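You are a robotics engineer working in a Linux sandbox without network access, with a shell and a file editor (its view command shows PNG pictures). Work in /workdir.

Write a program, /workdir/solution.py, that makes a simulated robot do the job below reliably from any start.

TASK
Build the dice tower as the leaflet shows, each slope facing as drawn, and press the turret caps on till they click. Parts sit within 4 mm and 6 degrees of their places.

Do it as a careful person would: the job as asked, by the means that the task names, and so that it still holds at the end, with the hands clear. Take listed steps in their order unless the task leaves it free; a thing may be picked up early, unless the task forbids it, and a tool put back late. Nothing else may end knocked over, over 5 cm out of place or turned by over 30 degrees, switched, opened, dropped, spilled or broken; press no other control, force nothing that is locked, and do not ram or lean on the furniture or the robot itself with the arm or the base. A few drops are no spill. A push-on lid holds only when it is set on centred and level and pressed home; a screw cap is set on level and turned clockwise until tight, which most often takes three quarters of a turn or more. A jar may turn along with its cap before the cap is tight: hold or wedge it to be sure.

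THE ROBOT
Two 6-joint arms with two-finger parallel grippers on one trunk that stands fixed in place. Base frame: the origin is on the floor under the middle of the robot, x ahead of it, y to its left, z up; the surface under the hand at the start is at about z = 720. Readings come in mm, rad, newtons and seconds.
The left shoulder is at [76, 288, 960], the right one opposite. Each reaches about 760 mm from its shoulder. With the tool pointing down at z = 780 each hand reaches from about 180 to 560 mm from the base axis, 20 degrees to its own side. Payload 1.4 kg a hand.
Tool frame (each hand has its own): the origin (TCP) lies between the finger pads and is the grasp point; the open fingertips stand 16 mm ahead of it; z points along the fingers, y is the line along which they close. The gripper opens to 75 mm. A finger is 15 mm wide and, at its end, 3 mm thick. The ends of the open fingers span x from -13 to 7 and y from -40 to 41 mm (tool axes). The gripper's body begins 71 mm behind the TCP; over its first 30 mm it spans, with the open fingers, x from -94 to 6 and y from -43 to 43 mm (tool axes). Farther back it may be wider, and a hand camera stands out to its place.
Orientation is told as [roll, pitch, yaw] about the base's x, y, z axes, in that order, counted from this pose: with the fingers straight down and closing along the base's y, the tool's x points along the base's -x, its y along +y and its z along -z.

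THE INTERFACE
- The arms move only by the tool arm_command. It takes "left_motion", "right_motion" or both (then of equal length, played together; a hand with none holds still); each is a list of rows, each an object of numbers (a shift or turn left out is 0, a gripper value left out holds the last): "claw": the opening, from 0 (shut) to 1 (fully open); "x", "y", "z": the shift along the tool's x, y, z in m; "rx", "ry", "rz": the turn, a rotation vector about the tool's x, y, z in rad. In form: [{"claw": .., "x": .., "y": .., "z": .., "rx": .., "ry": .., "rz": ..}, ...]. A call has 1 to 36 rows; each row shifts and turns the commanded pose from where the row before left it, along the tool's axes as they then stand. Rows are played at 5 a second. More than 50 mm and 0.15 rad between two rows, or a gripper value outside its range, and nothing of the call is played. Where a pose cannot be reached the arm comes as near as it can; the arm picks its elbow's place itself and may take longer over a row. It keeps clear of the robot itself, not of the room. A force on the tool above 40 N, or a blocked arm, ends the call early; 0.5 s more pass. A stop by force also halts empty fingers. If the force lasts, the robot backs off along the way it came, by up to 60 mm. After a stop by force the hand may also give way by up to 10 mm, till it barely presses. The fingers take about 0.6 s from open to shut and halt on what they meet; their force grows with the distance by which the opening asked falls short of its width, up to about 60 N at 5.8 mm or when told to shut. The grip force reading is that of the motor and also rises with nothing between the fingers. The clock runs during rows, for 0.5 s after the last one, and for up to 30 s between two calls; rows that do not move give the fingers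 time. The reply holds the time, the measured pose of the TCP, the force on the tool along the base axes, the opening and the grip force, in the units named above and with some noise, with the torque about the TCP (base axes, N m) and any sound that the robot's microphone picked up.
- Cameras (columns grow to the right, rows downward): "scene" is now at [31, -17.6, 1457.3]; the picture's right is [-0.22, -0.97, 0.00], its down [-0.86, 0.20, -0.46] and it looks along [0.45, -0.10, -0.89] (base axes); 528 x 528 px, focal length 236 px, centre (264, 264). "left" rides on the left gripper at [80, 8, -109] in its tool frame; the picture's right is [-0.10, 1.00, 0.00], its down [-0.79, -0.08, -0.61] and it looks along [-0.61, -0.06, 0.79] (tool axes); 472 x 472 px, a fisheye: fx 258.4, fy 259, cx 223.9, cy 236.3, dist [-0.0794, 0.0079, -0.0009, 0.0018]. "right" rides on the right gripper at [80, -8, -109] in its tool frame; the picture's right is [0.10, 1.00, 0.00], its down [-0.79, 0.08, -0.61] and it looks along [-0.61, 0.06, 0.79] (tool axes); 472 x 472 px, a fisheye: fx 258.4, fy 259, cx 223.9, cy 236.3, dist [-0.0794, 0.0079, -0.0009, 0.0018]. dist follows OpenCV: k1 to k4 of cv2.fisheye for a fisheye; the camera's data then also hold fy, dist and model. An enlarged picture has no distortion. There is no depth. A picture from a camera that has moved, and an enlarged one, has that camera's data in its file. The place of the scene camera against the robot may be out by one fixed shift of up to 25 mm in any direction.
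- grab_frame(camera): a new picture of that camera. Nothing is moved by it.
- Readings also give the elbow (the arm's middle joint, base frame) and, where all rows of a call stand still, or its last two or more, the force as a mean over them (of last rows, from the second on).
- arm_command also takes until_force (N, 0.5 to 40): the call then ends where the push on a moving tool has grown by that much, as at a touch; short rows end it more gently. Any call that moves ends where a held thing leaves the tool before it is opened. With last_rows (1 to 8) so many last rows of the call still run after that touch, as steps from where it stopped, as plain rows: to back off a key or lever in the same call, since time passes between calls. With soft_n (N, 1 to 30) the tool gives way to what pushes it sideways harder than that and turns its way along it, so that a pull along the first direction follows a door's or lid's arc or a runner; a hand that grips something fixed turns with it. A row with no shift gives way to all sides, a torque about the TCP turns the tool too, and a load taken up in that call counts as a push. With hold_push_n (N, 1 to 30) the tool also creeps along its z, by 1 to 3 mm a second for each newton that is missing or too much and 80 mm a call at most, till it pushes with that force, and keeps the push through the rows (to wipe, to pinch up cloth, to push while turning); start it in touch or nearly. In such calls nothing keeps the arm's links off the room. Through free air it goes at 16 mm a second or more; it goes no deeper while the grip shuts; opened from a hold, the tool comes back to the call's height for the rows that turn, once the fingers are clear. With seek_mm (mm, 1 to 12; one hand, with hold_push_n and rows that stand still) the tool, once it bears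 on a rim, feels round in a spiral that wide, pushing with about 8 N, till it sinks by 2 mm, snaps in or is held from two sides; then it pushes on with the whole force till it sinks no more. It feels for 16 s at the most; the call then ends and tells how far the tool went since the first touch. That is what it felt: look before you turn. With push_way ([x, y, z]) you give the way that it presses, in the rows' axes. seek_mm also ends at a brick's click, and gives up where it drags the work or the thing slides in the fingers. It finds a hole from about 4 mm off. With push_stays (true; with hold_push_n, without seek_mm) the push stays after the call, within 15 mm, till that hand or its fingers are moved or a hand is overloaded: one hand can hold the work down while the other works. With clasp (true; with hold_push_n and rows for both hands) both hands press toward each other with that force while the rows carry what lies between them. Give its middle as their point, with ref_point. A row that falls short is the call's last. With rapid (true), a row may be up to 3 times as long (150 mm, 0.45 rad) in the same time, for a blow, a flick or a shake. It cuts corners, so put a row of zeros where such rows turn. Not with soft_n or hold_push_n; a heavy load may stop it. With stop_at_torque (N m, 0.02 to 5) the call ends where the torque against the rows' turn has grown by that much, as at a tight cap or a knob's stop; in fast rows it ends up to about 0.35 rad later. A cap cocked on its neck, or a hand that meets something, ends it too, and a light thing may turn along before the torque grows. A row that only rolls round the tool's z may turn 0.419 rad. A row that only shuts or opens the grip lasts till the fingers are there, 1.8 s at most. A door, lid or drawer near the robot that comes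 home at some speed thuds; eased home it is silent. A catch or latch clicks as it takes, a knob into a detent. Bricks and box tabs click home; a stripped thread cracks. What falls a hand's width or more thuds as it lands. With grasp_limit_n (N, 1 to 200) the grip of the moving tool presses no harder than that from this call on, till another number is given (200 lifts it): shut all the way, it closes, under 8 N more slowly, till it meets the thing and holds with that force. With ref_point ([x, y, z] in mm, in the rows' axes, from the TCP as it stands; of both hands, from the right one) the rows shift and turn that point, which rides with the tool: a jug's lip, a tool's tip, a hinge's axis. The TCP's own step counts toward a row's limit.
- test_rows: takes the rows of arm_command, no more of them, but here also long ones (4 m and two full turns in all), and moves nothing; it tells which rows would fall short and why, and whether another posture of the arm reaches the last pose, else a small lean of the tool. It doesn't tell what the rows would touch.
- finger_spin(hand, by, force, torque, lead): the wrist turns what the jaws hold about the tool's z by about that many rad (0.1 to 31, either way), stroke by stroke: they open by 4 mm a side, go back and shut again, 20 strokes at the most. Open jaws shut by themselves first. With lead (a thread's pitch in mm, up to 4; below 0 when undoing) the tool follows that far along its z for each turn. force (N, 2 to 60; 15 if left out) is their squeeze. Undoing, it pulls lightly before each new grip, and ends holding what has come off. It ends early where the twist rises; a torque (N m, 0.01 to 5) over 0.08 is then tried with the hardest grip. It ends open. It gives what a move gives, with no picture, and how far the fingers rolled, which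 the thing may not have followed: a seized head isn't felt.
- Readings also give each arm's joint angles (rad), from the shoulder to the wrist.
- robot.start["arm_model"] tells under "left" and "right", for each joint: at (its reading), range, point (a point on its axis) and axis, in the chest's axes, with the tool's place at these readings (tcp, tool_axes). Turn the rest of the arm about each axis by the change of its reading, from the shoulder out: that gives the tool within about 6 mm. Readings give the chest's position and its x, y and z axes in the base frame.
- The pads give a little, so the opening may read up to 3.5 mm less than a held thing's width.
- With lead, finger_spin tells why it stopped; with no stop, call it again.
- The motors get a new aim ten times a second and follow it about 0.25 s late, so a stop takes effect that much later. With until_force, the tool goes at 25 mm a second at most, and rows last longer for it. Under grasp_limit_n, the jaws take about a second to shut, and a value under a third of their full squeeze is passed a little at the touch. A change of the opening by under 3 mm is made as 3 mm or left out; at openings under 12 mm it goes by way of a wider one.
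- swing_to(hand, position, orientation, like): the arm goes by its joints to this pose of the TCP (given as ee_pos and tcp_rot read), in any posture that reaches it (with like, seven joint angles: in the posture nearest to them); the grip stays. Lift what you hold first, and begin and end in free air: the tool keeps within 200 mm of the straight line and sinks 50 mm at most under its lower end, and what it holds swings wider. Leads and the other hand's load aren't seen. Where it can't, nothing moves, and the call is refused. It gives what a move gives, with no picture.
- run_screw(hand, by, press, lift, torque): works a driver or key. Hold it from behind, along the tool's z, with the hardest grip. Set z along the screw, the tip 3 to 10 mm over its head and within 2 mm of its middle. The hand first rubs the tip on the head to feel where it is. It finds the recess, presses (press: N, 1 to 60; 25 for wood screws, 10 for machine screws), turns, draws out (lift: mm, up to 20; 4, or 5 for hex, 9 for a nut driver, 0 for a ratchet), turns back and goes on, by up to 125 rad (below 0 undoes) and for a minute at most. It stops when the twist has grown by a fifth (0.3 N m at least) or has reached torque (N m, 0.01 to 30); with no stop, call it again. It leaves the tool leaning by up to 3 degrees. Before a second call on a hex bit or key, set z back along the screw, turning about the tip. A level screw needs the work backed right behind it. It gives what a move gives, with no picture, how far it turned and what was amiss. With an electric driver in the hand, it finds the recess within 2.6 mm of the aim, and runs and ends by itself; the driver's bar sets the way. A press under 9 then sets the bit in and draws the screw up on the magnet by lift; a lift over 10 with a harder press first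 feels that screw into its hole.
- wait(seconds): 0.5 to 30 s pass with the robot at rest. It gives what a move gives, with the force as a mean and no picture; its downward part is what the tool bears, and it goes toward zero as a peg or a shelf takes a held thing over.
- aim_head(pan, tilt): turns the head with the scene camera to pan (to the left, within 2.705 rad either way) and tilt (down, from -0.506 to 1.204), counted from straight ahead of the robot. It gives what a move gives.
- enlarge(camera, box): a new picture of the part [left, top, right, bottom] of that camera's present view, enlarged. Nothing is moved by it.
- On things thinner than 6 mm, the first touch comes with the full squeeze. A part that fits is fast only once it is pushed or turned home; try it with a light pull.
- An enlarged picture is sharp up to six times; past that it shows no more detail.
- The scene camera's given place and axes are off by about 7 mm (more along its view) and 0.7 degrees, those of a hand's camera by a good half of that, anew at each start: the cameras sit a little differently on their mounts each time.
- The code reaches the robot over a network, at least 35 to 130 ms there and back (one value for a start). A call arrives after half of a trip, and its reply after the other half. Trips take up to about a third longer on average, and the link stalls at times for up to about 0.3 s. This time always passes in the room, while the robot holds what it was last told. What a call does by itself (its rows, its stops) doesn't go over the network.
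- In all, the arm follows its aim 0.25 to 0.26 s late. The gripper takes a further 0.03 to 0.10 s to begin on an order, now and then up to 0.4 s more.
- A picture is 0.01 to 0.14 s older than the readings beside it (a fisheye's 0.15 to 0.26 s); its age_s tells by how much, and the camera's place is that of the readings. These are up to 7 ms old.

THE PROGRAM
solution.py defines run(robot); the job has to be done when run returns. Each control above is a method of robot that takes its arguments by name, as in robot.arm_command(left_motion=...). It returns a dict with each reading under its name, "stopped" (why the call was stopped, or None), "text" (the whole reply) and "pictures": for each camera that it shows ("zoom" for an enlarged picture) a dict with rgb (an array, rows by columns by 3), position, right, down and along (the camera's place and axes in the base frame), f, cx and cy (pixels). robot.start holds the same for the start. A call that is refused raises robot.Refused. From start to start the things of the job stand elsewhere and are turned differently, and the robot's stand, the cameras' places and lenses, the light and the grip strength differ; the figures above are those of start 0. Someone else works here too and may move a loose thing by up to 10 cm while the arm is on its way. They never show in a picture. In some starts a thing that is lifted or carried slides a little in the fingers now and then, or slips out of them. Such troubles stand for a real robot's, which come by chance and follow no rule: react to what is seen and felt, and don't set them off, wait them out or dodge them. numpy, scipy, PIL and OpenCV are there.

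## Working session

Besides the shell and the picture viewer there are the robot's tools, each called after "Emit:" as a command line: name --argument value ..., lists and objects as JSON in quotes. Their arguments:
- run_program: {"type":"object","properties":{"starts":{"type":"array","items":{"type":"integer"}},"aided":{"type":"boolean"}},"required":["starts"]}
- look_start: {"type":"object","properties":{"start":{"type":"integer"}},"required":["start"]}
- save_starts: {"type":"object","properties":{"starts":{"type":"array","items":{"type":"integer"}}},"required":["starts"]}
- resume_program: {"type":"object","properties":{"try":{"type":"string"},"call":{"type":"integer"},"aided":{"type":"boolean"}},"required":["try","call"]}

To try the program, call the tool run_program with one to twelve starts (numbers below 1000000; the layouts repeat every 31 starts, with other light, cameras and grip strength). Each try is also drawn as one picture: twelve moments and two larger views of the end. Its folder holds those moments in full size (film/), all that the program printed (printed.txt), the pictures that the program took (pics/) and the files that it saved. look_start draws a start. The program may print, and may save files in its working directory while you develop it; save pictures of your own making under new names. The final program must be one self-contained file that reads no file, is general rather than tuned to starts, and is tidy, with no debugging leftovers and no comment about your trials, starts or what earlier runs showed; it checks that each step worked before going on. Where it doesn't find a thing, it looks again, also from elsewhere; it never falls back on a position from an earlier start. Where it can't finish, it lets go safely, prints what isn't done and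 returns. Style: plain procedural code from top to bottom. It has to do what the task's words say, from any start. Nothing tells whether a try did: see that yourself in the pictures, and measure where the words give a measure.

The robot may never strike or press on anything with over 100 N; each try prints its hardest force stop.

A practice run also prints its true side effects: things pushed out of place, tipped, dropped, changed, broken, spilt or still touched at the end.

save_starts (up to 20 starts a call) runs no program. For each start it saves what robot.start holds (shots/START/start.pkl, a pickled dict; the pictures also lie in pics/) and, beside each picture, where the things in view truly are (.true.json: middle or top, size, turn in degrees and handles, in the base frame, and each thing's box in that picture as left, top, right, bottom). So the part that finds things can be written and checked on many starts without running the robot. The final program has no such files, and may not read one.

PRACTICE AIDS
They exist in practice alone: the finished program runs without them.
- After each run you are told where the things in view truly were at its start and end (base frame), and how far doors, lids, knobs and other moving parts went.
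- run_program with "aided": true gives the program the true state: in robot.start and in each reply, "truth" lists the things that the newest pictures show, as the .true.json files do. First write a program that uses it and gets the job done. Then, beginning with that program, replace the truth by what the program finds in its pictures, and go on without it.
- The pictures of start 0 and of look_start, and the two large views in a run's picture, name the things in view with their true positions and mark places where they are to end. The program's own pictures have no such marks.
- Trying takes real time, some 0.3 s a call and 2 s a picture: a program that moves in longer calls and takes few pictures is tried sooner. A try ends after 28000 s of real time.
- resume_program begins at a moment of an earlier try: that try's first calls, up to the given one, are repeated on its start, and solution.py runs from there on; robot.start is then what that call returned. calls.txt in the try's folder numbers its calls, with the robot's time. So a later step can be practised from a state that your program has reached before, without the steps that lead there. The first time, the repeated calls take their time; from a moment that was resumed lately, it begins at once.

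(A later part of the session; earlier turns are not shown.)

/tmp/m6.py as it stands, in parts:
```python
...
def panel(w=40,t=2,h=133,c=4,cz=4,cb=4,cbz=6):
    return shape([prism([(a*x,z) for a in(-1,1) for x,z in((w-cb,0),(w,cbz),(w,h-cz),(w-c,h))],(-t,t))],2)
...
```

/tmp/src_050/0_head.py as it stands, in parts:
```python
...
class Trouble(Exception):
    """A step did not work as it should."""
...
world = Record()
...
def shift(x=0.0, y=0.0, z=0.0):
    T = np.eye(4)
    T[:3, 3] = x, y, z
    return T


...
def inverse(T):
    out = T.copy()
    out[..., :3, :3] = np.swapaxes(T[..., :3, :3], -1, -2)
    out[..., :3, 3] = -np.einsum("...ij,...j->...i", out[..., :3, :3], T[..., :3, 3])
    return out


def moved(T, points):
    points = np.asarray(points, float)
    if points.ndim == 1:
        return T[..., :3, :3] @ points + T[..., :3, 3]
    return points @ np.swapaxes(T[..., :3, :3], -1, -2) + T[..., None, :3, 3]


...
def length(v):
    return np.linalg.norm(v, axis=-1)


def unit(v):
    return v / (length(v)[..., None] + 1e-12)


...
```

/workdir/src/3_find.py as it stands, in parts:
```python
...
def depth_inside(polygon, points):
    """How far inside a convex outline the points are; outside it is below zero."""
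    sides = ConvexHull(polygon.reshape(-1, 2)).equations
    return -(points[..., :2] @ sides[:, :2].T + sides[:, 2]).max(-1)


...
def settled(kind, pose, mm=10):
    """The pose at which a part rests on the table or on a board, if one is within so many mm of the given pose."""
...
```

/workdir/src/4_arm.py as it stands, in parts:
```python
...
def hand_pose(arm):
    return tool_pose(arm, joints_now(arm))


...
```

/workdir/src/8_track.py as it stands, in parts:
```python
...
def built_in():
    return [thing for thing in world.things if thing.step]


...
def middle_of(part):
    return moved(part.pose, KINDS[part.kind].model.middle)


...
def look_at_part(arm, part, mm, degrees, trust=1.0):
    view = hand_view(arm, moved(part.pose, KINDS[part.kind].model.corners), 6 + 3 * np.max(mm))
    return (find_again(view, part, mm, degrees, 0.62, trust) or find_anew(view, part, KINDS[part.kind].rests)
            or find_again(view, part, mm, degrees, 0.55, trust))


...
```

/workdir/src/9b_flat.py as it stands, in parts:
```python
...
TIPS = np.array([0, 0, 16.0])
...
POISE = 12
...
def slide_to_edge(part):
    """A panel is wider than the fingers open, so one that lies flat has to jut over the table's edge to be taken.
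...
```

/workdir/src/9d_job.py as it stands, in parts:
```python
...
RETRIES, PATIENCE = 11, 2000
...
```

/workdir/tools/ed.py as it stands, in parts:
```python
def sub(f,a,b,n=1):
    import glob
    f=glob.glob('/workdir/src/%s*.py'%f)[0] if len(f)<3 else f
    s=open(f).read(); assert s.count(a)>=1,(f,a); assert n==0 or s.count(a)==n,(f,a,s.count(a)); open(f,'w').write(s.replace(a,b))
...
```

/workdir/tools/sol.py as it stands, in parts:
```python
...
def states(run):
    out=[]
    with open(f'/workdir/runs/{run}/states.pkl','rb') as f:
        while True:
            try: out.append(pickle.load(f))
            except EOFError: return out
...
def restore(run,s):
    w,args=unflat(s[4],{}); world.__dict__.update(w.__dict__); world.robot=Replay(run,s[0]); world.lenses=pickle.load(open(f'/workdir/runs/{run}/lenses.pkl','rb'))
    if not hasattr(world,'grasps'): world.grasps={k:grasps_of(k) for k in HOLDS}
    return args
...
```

```bash
cd /workdir && wc -l src/*.py && cat src/9b_flat.py && cat src/9d_job.py
```

```text
   102 src/0_head.py
   227 src/1_parts.py
   212 src/2_vision.py
   329 src/3_find.py
   235 src/4_arm.py
   151 src/5_room.py
   122 src/6_look.py
   254 src/7_plan.py
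   271 src/8_track.py
   158 src/9a_take.py
   140 src/9b_flat.py
   205 src/9c_build.py
   190 src/9d_job.py
  2596 total


# ---------------------------------------------------------------- sliding what cannot be taken where it lies

TIPS = np.array([0, 0, 16.0])
# How far inside the table's edge the middle of a panel has to stay.
POISE = 12
FACE = np.array(list(product(np.linspace(-40, 40, 9), [0], np.linspace(0, 133, 14))))
# Poses of the tool in which the rubber of the fingertips bears on the origin. Fingers that lean farther slip.
PRESSES = np.array([spin @ DOWN @ turn(Y, tilt) @ turn(X, askew) @ shift(*-TIPS) for spin, tilt, askew in product(
    spins(24), (-0.72, -0.6, -0.4, -0.2, 0, 0.3), (0, 0.3, -0.3, 0.6, -0.6, 0.75, -0.75, 0.85, -0.85))
    if np.cos(askew) - 0.8 * abs(np.sin(askew)) > 0.85 * abs(np.tan(tilt))])


def can_drag(part, arm, start, way):
    """Whether an arm can come down to a pose of the tool, shift it and rise, touching nothing but the part."""
    tools = np.array([shift(*way * share) @ start for share in np.linspace(0, 1, int(length(way) / 25) + 2)])
    joints = joints_for(arm, np.r_[tools, lifted(tools[[0, -1]], 50)])
    return (leeway(arm, joints).min() > 0.04 and moved(start, np.r_[HEEL, HAND_OUTLINE[3:, :3]])[:, 2].min() > TABLE + BOARD
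            and clearance(arm, joints, 0, others_than(part), floor=False).min() > 3)


def drag(part, arm, start, way):
    """Bears on a part with the shut fingers, the tool being at a pose, and takes it along by a shift."""
    planned, aim = middle_of(part), shift(*way) @ start
    park(other(arm))
    set_fingers(arm, 0)
    travel_to(arm, lifted(start, 50))
    aim_afresh(arm)
    sight_for_taking(arm, part, part.pose, ((4, 4, 3), 3))
    start = shift(*middle_of(part) - planned) @ start
    glide(arm, lifted(start, 6))
    line_up(arm, lifted(start, 6), TIPS, even_weights(), 2.5)
    glide(arm, lifted(start, -2), 4, free=False)
    end = moved(hand_pose(arm), TIPS) + planned + way - middle_of(part)
    for _ in range(3):
        path = np.array(line(arm, aim, 7))
        follow(arm, path, strain(arm, path, unit(way) - 3.5 * UP, TIPS), free=False)
        short = (end - moved(hand_pose(arm), TIPS)) * (1, 1, 0)
        if short @ unit(way) < 3:
            break
        aim = shift(*0.7 * short) @ aim
    let_go(arm, 50)
    part.pose = settled(part.kind, shift(*way - short) @ part.pose, 18)
    part.sure = look_at_part(arm, part, 6, 4)


def draw_nearer(part):
    """Rolls a cap that lies beyond any grasp toward the robot, under the back of a finger; tells whether it can."""
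    top = moved(part.pose, (0, 0, 7)) + CAP_RADIUS * UP
    arm = arms_near(top)[0]
    out = (top - arm.root[:3, 3]) * (1, 1, 0)
    for beyond, lean, side in product((28, 20, 14), np.arange(0.8, 1.2, 0.04), SIGNS):
        tool = turn(Z, np.arctan2(out[1], out[0])) @ turn(Y, -lean) @ DOWN @ turn(Z, side * np.pi / 2)
        back = TIPS - (3, np.sign(tool[2, 1]) * (2.8 + beyond / 5), beyond)
        move = arm, shift(*top) @ tool @ shift(*-back), -1.4 * beyond * unit(out)
        if length(out) > 550 and can_drag(part, *move):
            drag(part, *move)
            return True
    return False


def sliding_tolls(part, here):
    """For each cell of the table's grid, how bad it is for a lying panel to pass there with its middle.

    One that lies flat on the table would catch on a board's edge.
    """
    room, inward = distances(GRID + 10 * UP, others_than(part), 20), depth_inside(world.table, GRID)
    offsets = np.round((middle_of(part) - moved(part.pose, FACE))[:, :2] / CELL).astype(int)
    masks = room < 2, ground(GRID, 1) > TABLE, ground(GRID, -8) > middle_of(part)[2] + 4, (room < 16) | (ground(GRID, -16) > TABLE)
    on_things, on_boards, catching, close = (sum(np.roll(mask, offset, (0, 1)) for offset in offsets) for mask in masks)
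    far = np.min([length((GRID - arm.root[:3, 3])[..., :2]) for arm in world.arms], 0)
    barred = (on_things > 1.3 * on_things[here] + 2) | (on_boards > 1.3 * on_boards[here] + 2) | (inward < min(POISE, inward[here]))
    return np.where(barred, np.inf, 1 + 5 * (on_things + catching) + on_boards + close / 2 + (inward < 45) + (far - 620).clip(0) / 30)


def can_take_at(part, place):
    """Whether a panel could be taken if it lay flat with its middle at a place."""
    before = part.pose
    part.pose = settled(part.kind, shift(*place - middle_of(part)) @ levelled(part.kind, before, 0.7))
    plan = pick_up_plan(part)
    part.pose = before
    return plan is not None


def way_to_edge(part, tolls, here):
    """The cells that lead back to a lying panel from where it would jut over the table's edge and can be taken."""
    efforts = np.full(tolls.shape, np.inf)
    efforts[here] = 0
    for _ in range(sum(tolls.shape)):
        efforts = np.minimum(efforts, minimum_filter(efforts, 3) + tolls)
    ends = [(i, j) for j, i in enumerate((depth_inside(world.table, GRID) > POISE).argmax(0)) if j % 10 == 0]
    for end in sorted(ends, key=lambda end: efforts[end]):
        if 4 < efforts[end] < np.inf and can_take_at(part, GRID[end] + (5, 0, 0)):
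            cells = [end]
            while cells[-1] != here:
                around = [(cells[-1][0] + i, cells[-1][1] + j) for i, j in product((0, -1, 1), repeat=2)]
                cells.append(min(around, key=lambda cell: efforts[cell]))
            return cells
    return []


def drag_for(part, way):
    """The easiest way for the shut fingertips to slide a lying panel by a shift, or None."""
    spots = np.array(list(product((-22, 0, 22), [0], (22, 52, 80, 112))))
    spots = moved(part.pose, spots[inside(KINDS[part.kind].model.solids, spots)]) + 2 * UP
    starts, options = np.vstack([shift(*spot) @ PRESSES for spot in spots]), []
    ends = np.array([starts, shift(*way) @ starts])
    backed = depth_inside(world.table, moved(ends, TIPS)).min(0) > 2 * POISE
    awkward = starts[:, 2, 2] + np.abs(starts[:, 2, 1]) + length(moved(starts, TIPS) - middle_of(part)) / 200
    for arm in world.arms:
        spare = leeway(arm, joints_for(arm, ends)).min(0)
        options += [(awkward[k] - min(spare[k], 0.5), arm, starts[k]) for k in np.flatnonzero(backed & (spare > 0.04))]
    options.sort(key=lambda option: option[0])
    return next(((arm, start, way) for _, arm, start in options[:100] + options[100::5] if can_drag(part, arm, start, way)), None)


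def slide_to_edge(part):
    """A panel is wider than the fingers open, so one that lies flat has to jut over the table's edge to be taken.

    Slides it along one straight stretch of the way there; tells whether it can.
    """
    here = np.unravel_index(length(GRID - middle_of(part)).argmin(), GRID.shape[:2])
    tolls = sliding_tolls(part, here)
    cells = way_to_edge(part, tolls, here)
    for k in range(0, len(cells) - 1, 5):
        straight = np.linspace(cells[k], here, len(cells) - k).round().astype(int)
        if tolls[tuple(straight.T)].sum() < 10 + sum(tolls[cell] + 0.6 for cell in cells[k:]):
            move = drag_for(part, np.r_[GRID[cells[k]][:2], ground(GRID[cells[k]]) + 2] - middle_of(part))
            if move:
                drag(part, *move)
                return True
    return False


def slide_free(part):
    """Moves a part that cannot be taken toward where it can; tells whether there is such a move."""
    if part.kind in PANELS and abs(part.pose[2, 1]) > 0.8:
        return slide_to_edge(part)
    return part.kind == "cap" and draw_nearer(part)


# ---------------------------------------------------------------- the job

# How often, and for how many seconds, one step is tried again.
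RETRIES, PATIENCE = 11, 2000


def hop(parts, goals):
    """Moves the first of the parts that can be taken one hop toward one of the goals; tells whether it is there."""
    for part in parts:
        holder = holder_of(part)
        if not holder and not part.sure:
            if not make_sure(part, world.head[:3, 3]):
                hunt(part.kind)
            raise Replan
        mark_last_seen(part)
        if not holder and not part.racked:
            set_pose(part, settled(part.kind, part.pose, 5))
        plan = plan_for(part, goals)
        if plan:
            break
        if holder:
            part.failures.append((world.arms.index(holder), part.home @ inverse(holder.grip)))
            put_back(holder)
            raise Replan
    else:
        for part in parts:
            part.sure = part.racked or part.kind == "base"
            if slide_free(part):
                raise Replan
        raise Trouble(f"no way to take the {parts[0].kind}")
    try:
        park(other(plan.arm))
        if not holder:
            take(plan.arm, part, plan.width, plan.tools[0])
        if plan.place and plan.place.step:
            build_in(plan.arm, plan.place, plan.tools[1])
        elif plan.place:
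            set_down(plan.arm, plan.place, plan.tools[1:])
    except Trouble:
        part.failures.append((world.arms.index(plan.arm), plan.tools[0]))
        part.sure = part.racked or part.kind == "base"
        raise
    return plan.place in goals


def back_off(arm):
    """After trouble: strikes off a part that has fallen, opens the fingers unless they hold one, and rises clear."""
    if arm.held and arm.gap < EMPTY:
        part, arm.held, seat = arm.held, None, the_base().pose @ open_steps()[0].seat
        if part.kind == "base":
            set_pose(part, shift(*part.pose[:2, 3], TABLE) @ turn(Z, heading(part.pose)))
        elif length((part.pose - seat)[:2, 3]) < 6:
            part.pose, part.sure = seat, False
        else:
            mark_last_seen(part)
            world.things.remove(part)
    if arm.held:
        find_in_fingers(arm)
    elif EMPTY < arm.gap < OPEN - 10:
        set_fingers(arm, openings(arm.gap)[0])
    for _ in range(8):
        higher = lifted(hand_pose(arm), 25)
        room = clearance(arm, joints_now(arm)[None], arm.gap, obstacles(arm), arm.held)[0]
        if room > 18 or leeway(arm, joints_for(arm, higher)) < 0:
            break
        glide(arm, higher, free=False)


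def building_site():
    """The best place for the base where both arms reach every seat, and the parts that are in its way."""
    sites = np.array([shift(x, y) @ turn(Z, yaw) for x, y, yaw in product(
        (340, 360, 380, 400, 420), range(-170, 20, 20), (-0.35, -0.22, -0.08))])
    found = []
    for pose in set_on_table("base", sites):
        there = [new_thing("base", pose)]
        in_the_way = [part for part in loose_parts()
                      if distances(moved(part.pose, KINDS[part.kind].model.corners), there, 99).min() < 45]
        work = sum(10 if part.racked else 1 for part in in_the_way) + 0.7 * (not near("base", the_base().pose, pose, 20, 7))
        farthest = min(length((pose @ STEPS[-1].seat - arm.root)[:2, 3]) for arm in world.arms)
        awkward = length((pose[:2, 3] - (375, -75)) / 70) + abs(heading(pose) + 0.25) * 3 + max(farthest - 520, 0) / 40
        found.append((work + awkward, pose, in_the_way))
    if not found:
        raise Trouble("there is no level place to build on")
    return min(found, key=lambda item: item[0])[1:]


def ready_base():
    """Tells whether the base stands free on the building site; if not, makes one hop toward that."""
    base, held = the_base(), next((arm.held for arm in world.arms if arm.held), None)
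    world.site, in_the_way = building_site()
    if near("base", base.pose, world.site, 20, 7) and (held.kind == STEPS[0].kind if held else not in_the_way):
        return True
    part = held or (in_the_way + [base])[0]
    if part is base:
        hop([base], [place_at(world.site, KINDS["base"].rise)])
    else:
        places = free_places(part, 300)
        for place in places:
            place.cost += max(min(length(place.pose[:2, 3] - arm.root[:2, 3]) for arm in world.arms) - 380, 0) / 20
        hop([part], sorted(places, key=lambda place: place.cost)[:40])
    return False


def do_step():
    """One hop toward having the first open step done; tells whether it is."""
    if not built_in() and not ready_base():
        return False
    step = open_steps()[0]
    seat, parts = seat_place(step, the_base().pose), [part for part in all_of(step.kind) if not part.step]
    for part in parts:
        if not part.sure and not holder_of(part) and near(step.kind, seat.pose, part.pose, 12, 10):
            for arm in world.arms:
                join_watch(arm, part)
            if check_seat(world.arms[0], part, step):
                return True
    for arm in world.arms:
        if arm.held and arm.held.kind != step.kind:
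            put_back(arm)
    if not parts:
        hunt(step.kind)
        return False
    parts.sort(key=lambda part: (len(part.failures) // 2, length(middle_of(part) - seat.pose[:3, 3])))
    begun = [part for part in parts if holder_of(part)] + [part for part in parts if near(step.kind, seat.pose, part.pose, 40, 30)]
    return hop(begun[:1] or parts, [seat])


def persist():
    """Works at the next step till it is done, and takes stock anew after each trouble."""
    troubles, upset, deadline = 0, False, world.time + PATIENCE
    for _ in range(48):
        try:
            if upset:
                for arm in world.arms:
                    back_off(arm)
                survey()
                upset = False
            if do_step():
                return
        except Replan:
            continue
        except (Trouble, ValueError) as trouble:
            troubles, upset = troubles + 1, True
            if troubles > RETRIES or world.time > deadline:
                raise Trouble(trouble)
            print(f"Trying again: {trouble}.")
    raise Trouble("no progress")


def withdraw(arm):
    """Sets down what the hand still holds, and takes it clear of the tower."""
    try:
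        if open_steps():
            back_off(arm)
        if arm.held:
            put_back(arm)
        park(arm)
    except (Trouble, ValueError) as trouble:
        print(f"The {arm.name} hand is not clear: {trouble}.")


def set_up(robot):
    world.robot, world.lenses, world.dice = robot, robot.start["pictures"], np.random.default_rng(0)
    world.arms = [new_arm("left", 1), new_arm("right", -1)]
    world.things = [new_thing(kind, shift(0, 0, TABLE)) for kind in ("mast", "trunk")]
    world.mirages, world.last_seen, world.boards, world.clicks = [], {}, [], 0
    world.grasps = {kind: grasps_of(kind) for kind in HOLDS}
    note(robot.start)
    for arm in world.arms:
        arm.mount = inverse(hand_pose(arm)) @ camera_pose(world.lenses[arm.name])
    for arm in world.arms:
        aim_afresh(arm)


def run(robot):
    set_up(robot)
    try:
        get_bearings()
        for _ in range(2 * len(STEPS)):
            if open_steps():
                persist()
    except Trouble as trouble:
        print(f"Stopped: {trouble}.")
    for arm in world.arms:
        withdraw(arm)
    if open_steps():
        print(f"Not built in: {', '.join(step.kind for step in open_steps())}.")
    else:
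        print("The tower is built.")
```

```bash
cd /workdir && grep -n "failures" src/*.py && grep -n "def get_bearings" -A32 src/*.py && cat tools/dr.py && cat tools/sl2.py && cat tools/ed.py && grep -n "def look_at_part" -A22 src/*.py
```

```text
src/3_find.py:94:    home: where it was last taken from; failures: the arm's number and the tool's pose for each grasp that has led to trouble."""
src/3_find.py:96:                  failures=[])
src/7_plan.py:159:    for a, tool in part.failures:
src/7_plan.py:162:    costs += world.dice.uniform(0, min(len(part.failures), 3) * 0.6, len(grasps))
src/8_track.py:232:        elif (part.failures or not part.racked) and share_in_sight(world.head[None, :3, 3], marks_on(part), screens)[0] > 0.6:
src/9d_job.py:24:            part.failures.append((world.arms.index(holder), part.home @ inverse(holder.grip)))
src/9d_job.py:42:        part.failures.append((world.arms.index(plan.arm), plan.tools[0]))
src/9d_job.py:124:    parts.sort(key=lambda part: (len(part.failures) // 2, length(middle_of(part) - seat.pose[:3, 3])))
src/8_track.py:265:def get_bearings():
src/8_track.py-266-    for tilt in (1.0, 0.92, 1.08, 1.0):
src/8_track.py-267-        try:
src/8_track.py-268-            return first_survey(tilt)
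src/8_track.py-269-        except (Trouble, ValueError) as trouble:
src/8_track.py-270-            print(f"Trying again: {trouble}.")
src/8_track.py-271-    raise Trouble("the parts are not to be seen")
from sol import *
for r in sys.argv[1:]:
    S=states(r); out=[]
    for i,s in enumerate(S):
        if s[2]!='drag': continue
        part,arm,start,way=restore(r,s); m=middle_of(part); h=np.degrees(np.arctan2(part.pose[1,2],part.pose[0,2])); k=world.things.index(part); inw=depth_inside(world.table,m)
        nx=[x for x in S[i+1:] if x[2]=='do_step']
        if not nx: break
        restore(r,nx[0]); got=middle_of(world.things[k])-m if k<len(world.things) else np.zeros(3)
        out.append('%d%s(%d,%d|%d h%d) w(%d,%d) g(%d,%d) t%d/%d'%(s[0],arm.name[0],m[0],m[1],inw,h,way[0],way[1],got[0],got[1],np.degrees(np.arcsin(start[2,0])),np.degrees(np.arcsin(abs(start[2,1])))))
    print('==',r,'rack',world.boards[0].round().tolist()); print('; '.join(out[:15]),len(out))
from sol import *
import sol
s=[s for s in states('049_start1') if s[2]=='survey'][-1]
def fake(part,arm,start,way):
    r=all_of('rack')[0]; d=min(-depth_inside(world.boards[0],moved(shift(*way*k)@part.pose,FACE)).max() for k in np.linspace(0.15,1,30))
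    print('  drag',arm.name,middle_of(part).round(),way.round(),'gap to board %.1f'%d,flush=True); part.pose=settled(part.kind,shift(*way)@part.pose,18)
sol.drag=fake
n=int(sys.argv[1])
restore('049_start1',s); world.things=[t for t in world.things if t.kind not in('chute','ramp') and (t.kind not in PANELS or t.step)]
for a in world.arms: a.reading=np.array([0.9*a.side,0.3,1.4,1.3,0,0]); a.held=None
p=new_thing('gate',settled('gate',pickle.load(open(f'/tmp/gate{n}.pkl','rb'))[0],5)); world.things.append(p)
print(n,'start gap %.1f'%-depth_inside(world.boards[0],moved(p.pose,FACE)).max())
for k in range(6):
    if depth_inside(world.table,middle_of(p))<25 or not slide_to_edge(p): break
print('  end',middle_of(p).round())
def sub(f,a,b,n=1):
    import glob
    f=glob.glob('/workdir/src/%s*.py'%f)[0] if len(f)<3 else f
    s=open(f).read(); assert s.count(a)>=1,(f,a); assert n==0 or s.count(a)==n,(f,a,s.count(a)); open(f,'w').write(s.replace(a,b))
def func(f,name,new):
    import glob,re
    f=glob.glob('/workdir/src/%s*.py'%f)[0]; s=open(f).read()
    m=re.search(r'^def %s\(.*?(?=^\S|\Z)'%name,s,re.S|re.M); m=re.search(r'^def %s\(.*?(?=\n\n\n|\n\Z)'%name,s,re.S|re.M); assert m,name
    s=s[:m.start()]+new.strip('\n')+s[m.end():] if new.strip() else s[:m.start()]+s[m.end()+3:]
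    open(f,'w').write(s)
src/8_track.py:70:def look_at_part(arm, part, mm, degrees, trust=1.0):
src/8_track.py-71-    view = hand_view(arm, moved(part.pose, KINDS[part.kind].model.corners), 6 + 3 * np.max(mm))
src/8_track.py-72-    return (find_again(view, part, mm, degrees, 0.62, trust) or find_anew(view, part, KINDS[part.kind].rests)
src/8_track.py-73-            or find_again(view, part, mm, degrees, 0.55, trust))
src/8_track.py-74-
src/8_track.py-75-
src/8_track.py-76-def watch(arm, part, marks, first_eye, postures=()):
src/8_track.py-77-    """Brings a hand to where its camera sees the marks on a part best, and from another side than a first eye does.
src/8_track.py-78-
src/8_track.py-79-    postures: those that the other arm will take, of which the first is in the picture. Tells if there is such a place.
src/8_track.py-80-    """
src/8_track.py-81-    point, working, found = marks.mean(0), [arm_things(other(arm), joints) for joints in postures], []
src/8_track.py-82-    screens = [thing for thing in sum(working[:1], world.things) if thing is not part and thing.kind not in UNSEEN]
src/8_track.py-83-    for farthest, room in ((380, 50), (420, 42), (520, 32)):
src/8_track.py-84-        options, eyes = viewpoints(arm, point, 190, farthest, sum(working, obstacles(arm)), room, 2.1)
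src/8_track.py-85-        shares = share_in_sight(eyes, marks, screens)
src/8_track.py-86-        worth = (shares + 0.5 * length(np.cross(unit(eyes - point), unit(first_eye - point)))
src/8_track.py-87-                 - length(eyes - point) / 900 - span(options, joints_now(arm)) / 6000 + room / 200)
src/8_track.py-88-        found += zip(worth, options)
src/8_track.py-89-        if len(options) and shares[worth.argmax()] > 0.6:
src/8_track.py-90-            break
src/8_track.py-91-    if found:
src/8_track.py-92-        travel(arm, max(found, key=lambda item: item[0])[1])
```

```bash
cd /workdir && diff -r /tmp/src_050 src -x '*.pyc' -x __pycache__ | head -330
```

```text
diff -r -x '*.pyc' -x __pycache__ /tmp/src_050/3_find.py src/3_find.py
8c8
<               wood=(0.22, 0.15, -0.6, 0.07), brick=(0.07, 0.11, 0.35, 0.045), red=(0.45, 0.06, -0.6, 0.07),
---
>               wood=(0.22, 0.15, -0.6, 0.07), brick=(0.07, 0.11, 0.35, 0.045), red=(0.37, 0.03, -0.3, 0.095),
57a58,61
> def rack_outline(rack):
>     return moved(rack.pose, list(product((-40, 240), (-120, 120), [0])))[:, :2]
> 
> 
71c75
<     world.boards = [moved(rack.pose, list(product((-40, 240), (-120, 120), [0])))[:, :2] for rack in all_of("rack")]
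---
>     world.boards = [rack_outline(rack) for rack in all_of("rack")]
diff -r -x '*.pyc' -x __pycache__ /tmp/src_050/4_arm.py src/4_arm.py
109a110
>     world.time = reply["time"]
diff -r -x '*.pyc' -x __pycache__ /tmp/src_050/8_track.py src/8_track.py
96,99c96,106
< def look_closely(part):
<     """Checks with a hand's camera a part whose pose is in doubt: it may lie nearer to the head or farther from it."""
<     point, eye, shape = middle_of(part), world.head[:3, 3], KINDS[part.kind].model
<     for arm in sorted(world.arms, key=lambda arm: length(point - arm.root[:3, 3])):
---
> def arms_near(point):
>     return sorted(world.arms, key=lambda arm: length(point - arm.root[:3, 3]))
> 
> 
> def look_closely(part, eye):
>     """Fits a part anew with a hand's camera, as it may lie nearer to an eye than it seemed, or farther from it.
> 
>     Gives the quality of the fit, which is 0 if the part doesn't show, and the camera's place.
>     """
>     point, shape = middle_of(part), KINDS[part.kind].model
>     for arm in arms_near(point):
106,107c113,115
<                 if max(quality for _, quality in fits) < enough and find_anew(view, part, rests):
<                     fits.append(identify([view], part.kind, part.pose, 2, 2, screens, 0.3, 0.035))
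---
>                 if max(quality for _, quality in fits) < enough:
>                     fits += [identify([view], part.kind, found.pose, 2, 2, screens, 0.3, 0.035)
>                              for found in find_parts(view, part.kind, 1, rests, things_besides(part), 0.62)]
111,116c119,139
<                 part.pose = max(fits, key=lambda item: item[1] + 0.06 * (levelled(part.kind, item[0]) is not None))[0]
<                 part.sure = True
<                 return
<     world.things.remove(part)
<     world.mirages.append(part)
<     raise Trouble(f"the {part.kind} is not where it seemed to be")
---
>                 part.pose, quality = max(fits, key=lambda item: item[1] + 0.06 * (levelled(part.kind, item[0]) is not None))
>                 return quality, chained(view.chain)[:3, 3]
>     return 0, eye
> 
> 
> def make_sure(part, eye):
>     """Tells whether a part is about where an eye has seen it, and strikes it off if not.
> 
>     Any straight edges look somewhat like a panel, so a panel has to show well, or fairly well from several sides.
>     """
>     doubt = 0.15 if part.kind in PANELS else -0.05
>     for _ in range(3):
>         quality, eye = look_closely(part, eye)
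>         doubt += 0.6 - quality
>         if doubt < 0 or not quality:
>             break
>     part.sure = doubt < 0
>     if not part.sure:
>         world.things.remove(part)
>         world.mirages.append(part)
>     return part.sure
139,141c162,163
< def hunt(kind):
<     """Looks for a lost part that may lean or lie on something: with the head, then with the hands' cameras."""
<     rests, known = any_rests(kind), len(all_of(kind))
---
> def searching_views(kind):
>     """Takes one picture of the table after another: with the head, then with the hands where a part was lost and all over."""
144,147c166,170
<     search_for(overview(), kind, rests, 0.5)
<     for (x, y), arm in product(((480, 80), (330, 330), (560, 330), (260, 30)), world.arms):
<         if len(all_of(kind)) > known:
<             return
---
>     view = overview()
>     yield view
>     points = [np.array([x, side * y, TABLE]) for (x, y), side in product(((480, 80), (330, 330), (560, 330), (260, 30)), SIGNS)]
>     for point in ([world.last_seen[kind]] * 3 if kind in world.last_seen else []) + points:
>         arm = arms_near(point)[0]
149d171
<         point = np.array([x, y * arm.side, TABLE])
152,156c174,203
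<             travel(arm, postures[(unit(eyes - point)[:, 2] + world.dice.uniform(0, 0.3, len(eyes))).argmax()])
<             search_for(hand_view(arm, point, 230), kind, rests, 0.5)
<     if len(all_of(kind)) == known:
<         world.mirages = []
<         raise Trouble(f"a {kind} is missing")
---
>             apart = np.minimum(length(eyes - chained(view.chain)[:3, 3]), 300)
>             travel(arm, postures[(unit(eyes - point)[:, 2] + apart / 600 + world.dice.uniform(0, 0.3, len(eyes))).argmax()])
>             view = hand_view(arm, point, 230)
>             yield view
> 
> 
> def hunt(kind):
>     """Looks for a lost part, which may lean or lie on something."""
>     for view in searching_views(kind):
>         for part in find_parts(view, kind, 1, any_rests(kind), world.things, 0.5):
>             world.things.append(part)
>             if make_sure(part, chained(view.chain)[:3, 3]):
>                 return
>     world.mirages = []
>     raise Trouble(f"a {kind} is missing")
> 
> 
> def mark_last_seen(part):
>     world.last_seen[part.kind] = np.r_[middle_of(part)[:2], TABLE]
> 
> 
> def follow_rack(view):
>     """Notes it if the rack has been nudged, with all that stands in it."""
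>     rack = all_of("rack")[0]
>     pose, edges, _ = refine([view], "rack", rack.pose, (12, 12, 0), (0, 0, 3), screens_besides(rack))
>     if edges > 0.5 and not near("rack", rack.pose, pose, 4.5, 1.5):
>         change = pose @ inverse(rack.pose)
>         for thing in [rack] + [part for part in loose_parts() if part.racked]:
>             thing.pose = change @ thing.pose
>         world.boards[0] = rack_outline(rack)
176a224
>     follow_rack(view)
diff -r -x '*.pyc' -x __pycache__ /tmp/src_050/9b_flat.py src/9b_flat.py
9,12c9,12
< # Poses of the tool in which the rubber of the fingertips bears on the origin.
< PRESSES = np.array([spin @ DOWN @ turn(Y, tilt) @ turn(X, askew) @ shift(*-TIPS)
<                     for spin, tilt, askew in product(spins(24), (-0.6, -0.4, -0.2, 0, 0.3), np.arange(-0.9, 1, 0.3))
<                     if np.hypot(tilt, askew) < 0.93])
---
> # Poses of the tool in which the rubber of the fingertips bears on the origin. Fingers that lean farther slip.
> PRESSES = np.array([spin @ DOWN @ turn(Y, tilt) @ turn(X, askew) @ shift(*-TIPS) for spin, tilt, askew in product(
>     spins(24), (-0.72, -0.6, -0.4, -0.2, 0, 0.3), (0, 0.3, -0.3, 0.6, -0.6, 0.75, -0.75, 0.85, -0.85))
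>     if np.cos(askew) - 0.8 * abs(np.sin(askew)) > 0.85 * abs(np.tan(tilt))])
51c51
<     arm = min(world.arms, key=lambda arm: length(top - arm.root[:3, 3]))
---
>     arm = arms_near(top)[0]
64c64,67
<     """For each cell of the table's grid, how bad it is for a lying panel to pass there with its middle."""
---
>     """For each cell of the table's grid, how bad it is for a lying panel to pass there with its middle.
> 
>     One that lies flat on the table would catch on a board's edge.
>     """
67,68c70,71
<     on_things, on_boards, close = (sum(np.roll(mask, offset, (0, 1)) for offset in offsets)
<                                    for mask in (room < 2, ground(GRID, 1) > TABLE, (room < 16) | (ground(GRID, -16) > TABLE)))
---
>     masks = room < 2, ground(GRID, 1) > TABLE, ground(GRID, -8) > middle_of(part)[2] + 4, (room < 16) | (ground(GRID, -16) > TABLE)
>     on_things, on_boards, catching, close = (sum(np.roll(mask, offset, (0, 1)) for offset in offsets) for mask in masks)
71c74
<     return np.where(barred, np.inf, 1 + 5 * on_things + on_boards + close / 2 + (inward < 45) + (far - 620).clip(0) / 30)
---
>     return np.where(barred, np.inf, 1 + 5 * (on_things + catching) + on_boards + close / 2 + (inward < 45) + (far - 620).clip(0) / 30)
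diff -r -x '*.pyc' -x __pycache__ /tmp/src_050/9d_job.py src/9d_job.py
4a5,8
> # How often, and for how many seconds, one step is tried again.
> RETRIES, PATIENCE = 11, 2000
> 
> 
10c14,15
<             look_closely(part)
---
>             if not make_sure(part, world.head[:3, 3]):
>                 hunt(part.kind)
11a17
>         mark_last_seen(part)
50a57
>             mark_last_seen(part)
124,125c131,132
<     troubles, upset = 0, False
<     for _ in range(36):
---
>     troubles, upset, deadline = 0, False, world.time + PATIENCE
>     for _ in range(48):
138c145
<             if troubles > 8:
---
>             if troubles > RETRIES or world.time > deadline:
160c167
<     world.mirages, world.boards, world.clicks = [], [], 0
---
>     world.mirages, world.last_seen, world.boards, world.clicks = [], {}, [], 0
```

```bash
cd /workdir && cp -r src /tmp/src_051 && cd tools && cat > e52.py <<'EOF'
from ed import *
sub('9d','RETRIES, PATIENCE = 11, 2000','RETRIES, PATIENCE = 11, 1500')
sub('8_','for tilt in (1.0, 0.92, 1.08, 1.0):','for tilt in (1.0, 0.92, 1.08, 1.0, 0.96, 1.04):')
sub('9b','''POISE = 12
''','''POISE = 12
# How far from a shoulder the fingers can still slide a panel.
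REACH = 690
''')
sub('9b','''    barred = (on_things > 1.3 * on_things[here] + 2) | (on_boards > 1.3 * on_boards[here] + 2) | (inward < min(POISE, inward[here]))
''','''    barred = ((on_things > 1.3 * on_things[here] + 2) | (on_boards > 1.3 * on_boards[here] + 2)
              | (inward < min(POISE, inward[here])) | (far > max(REACH, far[here] + 8)))
''')
sub('9b','''    spots = np.array(list(product((-22, 0, 22), [0], (22, 52, 80, 112))))''','''    spots = np.array(list(product((-28, 0, 28), [0], (16, 50, 82, 117))))''')
sub('9b','''middle_of(part)) / 200
''','''middle_of(part)) / 200
    for _, tool in part.failures:
        awkward += 0.6 * (length(np.abs(starts[:, 2, :3]) - np.abs(tool[2, :3])) < 0.15)
''')
sub('9b','''    start = shift(*middle_of(part) - planned) @ start
''','''    before = middle_of(part)
    start = shift(*before - planned) @ start
''')
sub('9b','''    end = moved(hand_pose(arm), TIPS) + planned + way - middle_of(part)
''','''    end = moved(hand_pose(arm), TIPS) + planned + way - before
''')
sub('9b','''    part.sure = look_at_part(arm, part, 6, 4)

''','''    part.sure = look_at_part(arm, part, 6, 4)
    if (middle_of(part) - before) @ unit(way) < 0.3 * length(way):
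        part.failures.append((world.arms.index(arm), start))
        raise Trouble(f"the {part.kind} does not slide")

''')
EOF
python3 e52.py && cd .. && python3 tools/build.py && python3 tools/names.py; cat tools/sol.py; grep -n '"gate"\|"window"' src/1_parts.py | head; sed -n 1,60p src/1_parts.py | grep -n "def " 
```

```text
2605 lines
unused ['cap_hold', 'run']
longest line 134
import os; os.environ['OPENBLAS_NUM_THREADS']='1'
import glob,pickle,time,sys,json
for _f in sorted(glob.glob('/workdir/src/[0-9]*.py')): exec(compile(open(_f).read(),_f,'exec'))
from mont import mont
np.set_printoptions(linewidth=200,suppress=True,precision=2)
def load(run): return {e['n']:e for e in pickle.load(open(f'/workdir/runs/{run}/log.pkl','rb'))}
def pic(e): return list(e['r']['pictures'].values())[0]
def draw(v,bodies,screens=(),scale=1,crop=None,im=None):
    if im is None: im=cv2.resize(np.ascontiguousarray(v.rgb[:,:,::-1]),None,fx=scale,fy=scale,interpolation=cv2.INTER_CUBIC)
    U=[]
    for b in bodies:
        i=seen_edges(v,b,[*bodies,*screens])
        if not len(i): continue
        u,n,_,_=trace(v,b,i); d,s=nearest_edge(v,u,n,2); U.append(u)
        for p,dd,ss in zip((u+.5)*scale-.5,d,s):
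            cv2.circle(im,(int(round(p[0]*8)),int(round(p[1]*8))),5,(0,255,0) if abs(dd)<0.9 and ss>0.03 else (255,0,255),-1,cv2.LINE_AA,3)
    if crop and U:
        U=np.vstack(U)*scale; lo=np.maximum(U.min(0)-crop,0).astype(int); hi=(U.max(0)+crop).astype(int); im=im[lo[1]:hi[1],lo[0]:hi[0]]
    return im
NAMES={'dice tower base':'base','dice ramp':'ramp','dice chute':'chute','corner post':'post','wall panel':'wall','window panel':'window','gate panel':'gate','tower crown':'crown','end fence':'fence','turret cap':'cap'}
def true_pose(t):
    k=NAMES[t['name']]; return k,shift(*t['centre'])@turn(Z,np.radians(t['yaw']))@shift(*-KINDS[k].model.middle)
def mosaic(L):
    T=[pic(e) for e in L.values() if e['tag']=='tile']; lo=np.min([(-t['cx'],-t['cy']) for t in T],0); hi=np.max([(528-t['cx'],528-t['cy']) for t in T],0)
    im=np.zeros((int(hi[1]-lo[1])+1,int(hi[0]-lo[0])+1,3),np.uint8)
    for t in T:
        M=np.array([[1,0,-t['cx']-lo[0]],[0,1,-t['cy']-lo[1]]]); cv2.warpAffine(t['rgb'],M,im.shape[1::-1],im,cv2.INTER_CUBIC,cv2.BORDER_TRANSPARENT)
    return {**T[0],'rgb':im,'cx':-lo[0],'cy':-lo[1]}
def load_world(st):
    d=pickle.load(open(f'/workdir/shots/world{st}.pkl','rb')); world.__dict__.update(d); world.things=[new_thing(t.kind,t.pose) for t in d['things']]+[new_thing(k,shift(0,0,720)) for k in ('mast','trunk')]
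    world.arms=[new_arm('left',1),new_arm('right',-1)]; world.dice=np.random.default_rng(0); world.mirages=[]; world.clicks=0
    for a in world.arms: a.reading=np.array([0.9*a.side,0.3,1.4,1.3,0,0]); a.mount=shift(80,8*a.side,-109)
    if not hasattr(world,'grasps'): world.grasps={k:grasps_of(k) for k in HOLDS}
def unflat(x, seen):
    if x[0] == 'R':
        if x[2] not in seen: seen[x[2]] = Record(); seen[x[2]].__dict__.update({k: unflat(v, seen) for k, v in x[1].items()})
        return seen[x[2]]
    if x[0] in 'LT': return (list if x[0] == 'L' else tuple)(unflat(v, seen) for v in x[1])
    return x[1]
def states(run):
    out=[]
    with open(f'/workdir/runs/{run}/states.pkl','rb') as f:
        while True:
            try: out.append(pickle.load(f))
            except EOFError: return out
class Replay:
    def __init__(s,run,n): s.run=run; s.n=n
    def enlarge(s,**k):
        s.n+=1; return {'pictures':{'zoom':saved_pic(s.run,s.n)}}
def saved_pic(run,n):
    calls=[int(l.split()[0]) for l in open(f'/workdir/runs/{run}/calls.txt') if 'enlarge' in l]
    files=sorted(glob.glob(f'/workdir/runs/{run}/pics/*_zoom.png'),key=lambda f:int(os.path.basename(f).split('_')[0]))
    p=files[calls.index(n)-len(calls)][:-4]; c=json.load(open(p+'.json')); c['rgb']=cv2.imread(p+'.png')[:,:,::-1].copy(); return c
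def restore(run,s):
    w,args=unflat(s[4],{}); world.__dict__.update(w.__dict__); world.robot=Replay(run,s[0]); world.lenses=pickle.load(open(f'/workdir/runs/{run}/lenses.pkl','rb'))
    if not hasattr(world,'grasps'): world.grasps={k:grasps_of(k) for k in HOLDS}
    return args
def state_at(run,n,name): return [s for s in states(run) if s[0]==n and s[2]==name][-1]
import builtins
LAST=Record(fit=None)
_fit0=fit
def fit(views,bodies,screens=(),*a,**k):
    _fit0(views,bodies,screens,*a,**k); LAST.fit=(views,bodies,screens); LAST.all=getattr(LAST,'all',[])[-30:]+[LAST.fit]
def overlays(f=None,scale=1.5):
    views,bodies,screens=f or LAST.fit; return [draw(v,bodies,screens,scale) for v in views]
189:PANELS = ("wall", "window", "gate")
223:         step_of("window", shift(0, -45, 23), [156, 135], 40, 0.6, CORNERS[2:]),
224:         step_of("gate", shift(45, 0, 23) @ CROSSWISE, [156, 135], 40, 0.6, CORNERS[::2]),
5:def solid(points, paint=None):
23:def block(xs, ys, zs, paint=None):
27:def prism(profile, ys, paint):
31:def rod(x, y, profile, paint=None):
36:def outline(points, side=1):
42:def square(x, y, z, half, side=1):
46:def circle(x, y, z, radius, side=1):
50:def inside(solids, points):
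57:def model(pieces, spacing=2.0):
```

```bash
cd /workdir && grep -n "def panel" -A22 src/1_parts.py | head -50; grep -n "panel_model\|panel(" src/1_parts.py; cd tools && python3 - <<'EOF'
from ed import *
sub('9b','(-28, 0, 28)','(-30, 0, 30)')
EOF
cat > sl3.py <<'EOF'
from sol import *
import sol
def fake(part,arm,start,way):
    print('  drag',arm.name,middle_of(part).round(),way.round(),'spot',moved(inverse(part.pose),moved(start,TIPS)).round(),'t%d/%d'%(np.degrees(np.arcsin(start[2,0])),np.degrees(np.arcsin(abs(start[2,1])))),flush=True); part.pose=settled(part.kind,shift(*way)@part.pose,18)
sol.drag=fake
for r in sys.argv[1:]:
    S=states(r); last=None
    for i,s in enumerate(S):
        if s[2]!='drag': continue
        part,arm,start,way=restore(r,s)
        key=part.kind,len(built_in())
        if key==last: continue
        last=key
        print(r,s[0],part.kind,middle_of(part).round(),flush=True); t=time.time()
        for k in range(5):
            if depth_inside(world.table,middle_of(part))<25 or not slide_to_edge(part): break
        print('  end',middle_of(part).round(),'%.0fs'%(time.time()-t),flush=True)
        break
EOF
(timeout 100 python3 sl3.py 051_start2 051_start4 051_start8 > /tmp/a.txt 2>&1 &  timeout 100 python3 sl3.py 051_start5 051_start14 051_start20 > /tmp/b.txt 2>&1; wait); cat /tmp/a.txt /tmp/b.txt
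```

```text
051_start2 179 window [ 759. -406.  722.]
  end [ 759. -406.  722.] 0s
051_start4 213 gate [ 556. -348.  722.]
  end [ 556. -348.  722.] 5s
051_start5 202 gate [ 741. -356.  722.]
  drag right [ 741. -356.  722.] [-167. -196.   -0.] spot [30.  2. 16.] t-41/0
  drag right [ 574. -552.  722.] [-300.  -28.   -0.] spot [-0.  2. 82.] t-34/0
  end [ 274. -580.  722.] 3s
051_start14 174 gate [ 663. -551.  722.]
  drag right [ 663. -551.  722.] [-165. -101.   -0.] spot [-0.  2. 50.] t-41/0
  drag right [ 498. -652.  722.] [-240.   -8.   -0.] spot [30.  2. 82.] t-22/0
  end [ 258. -660.  722.] 3s
051_start20 175 gate [ 655. -471.  722.]
  drag right [ 655. -471.  722.] [-129. -217.   -0.] spot [  0.   2. 117.] t-22/15
  end [ 526. -688.  722.] 2s
```

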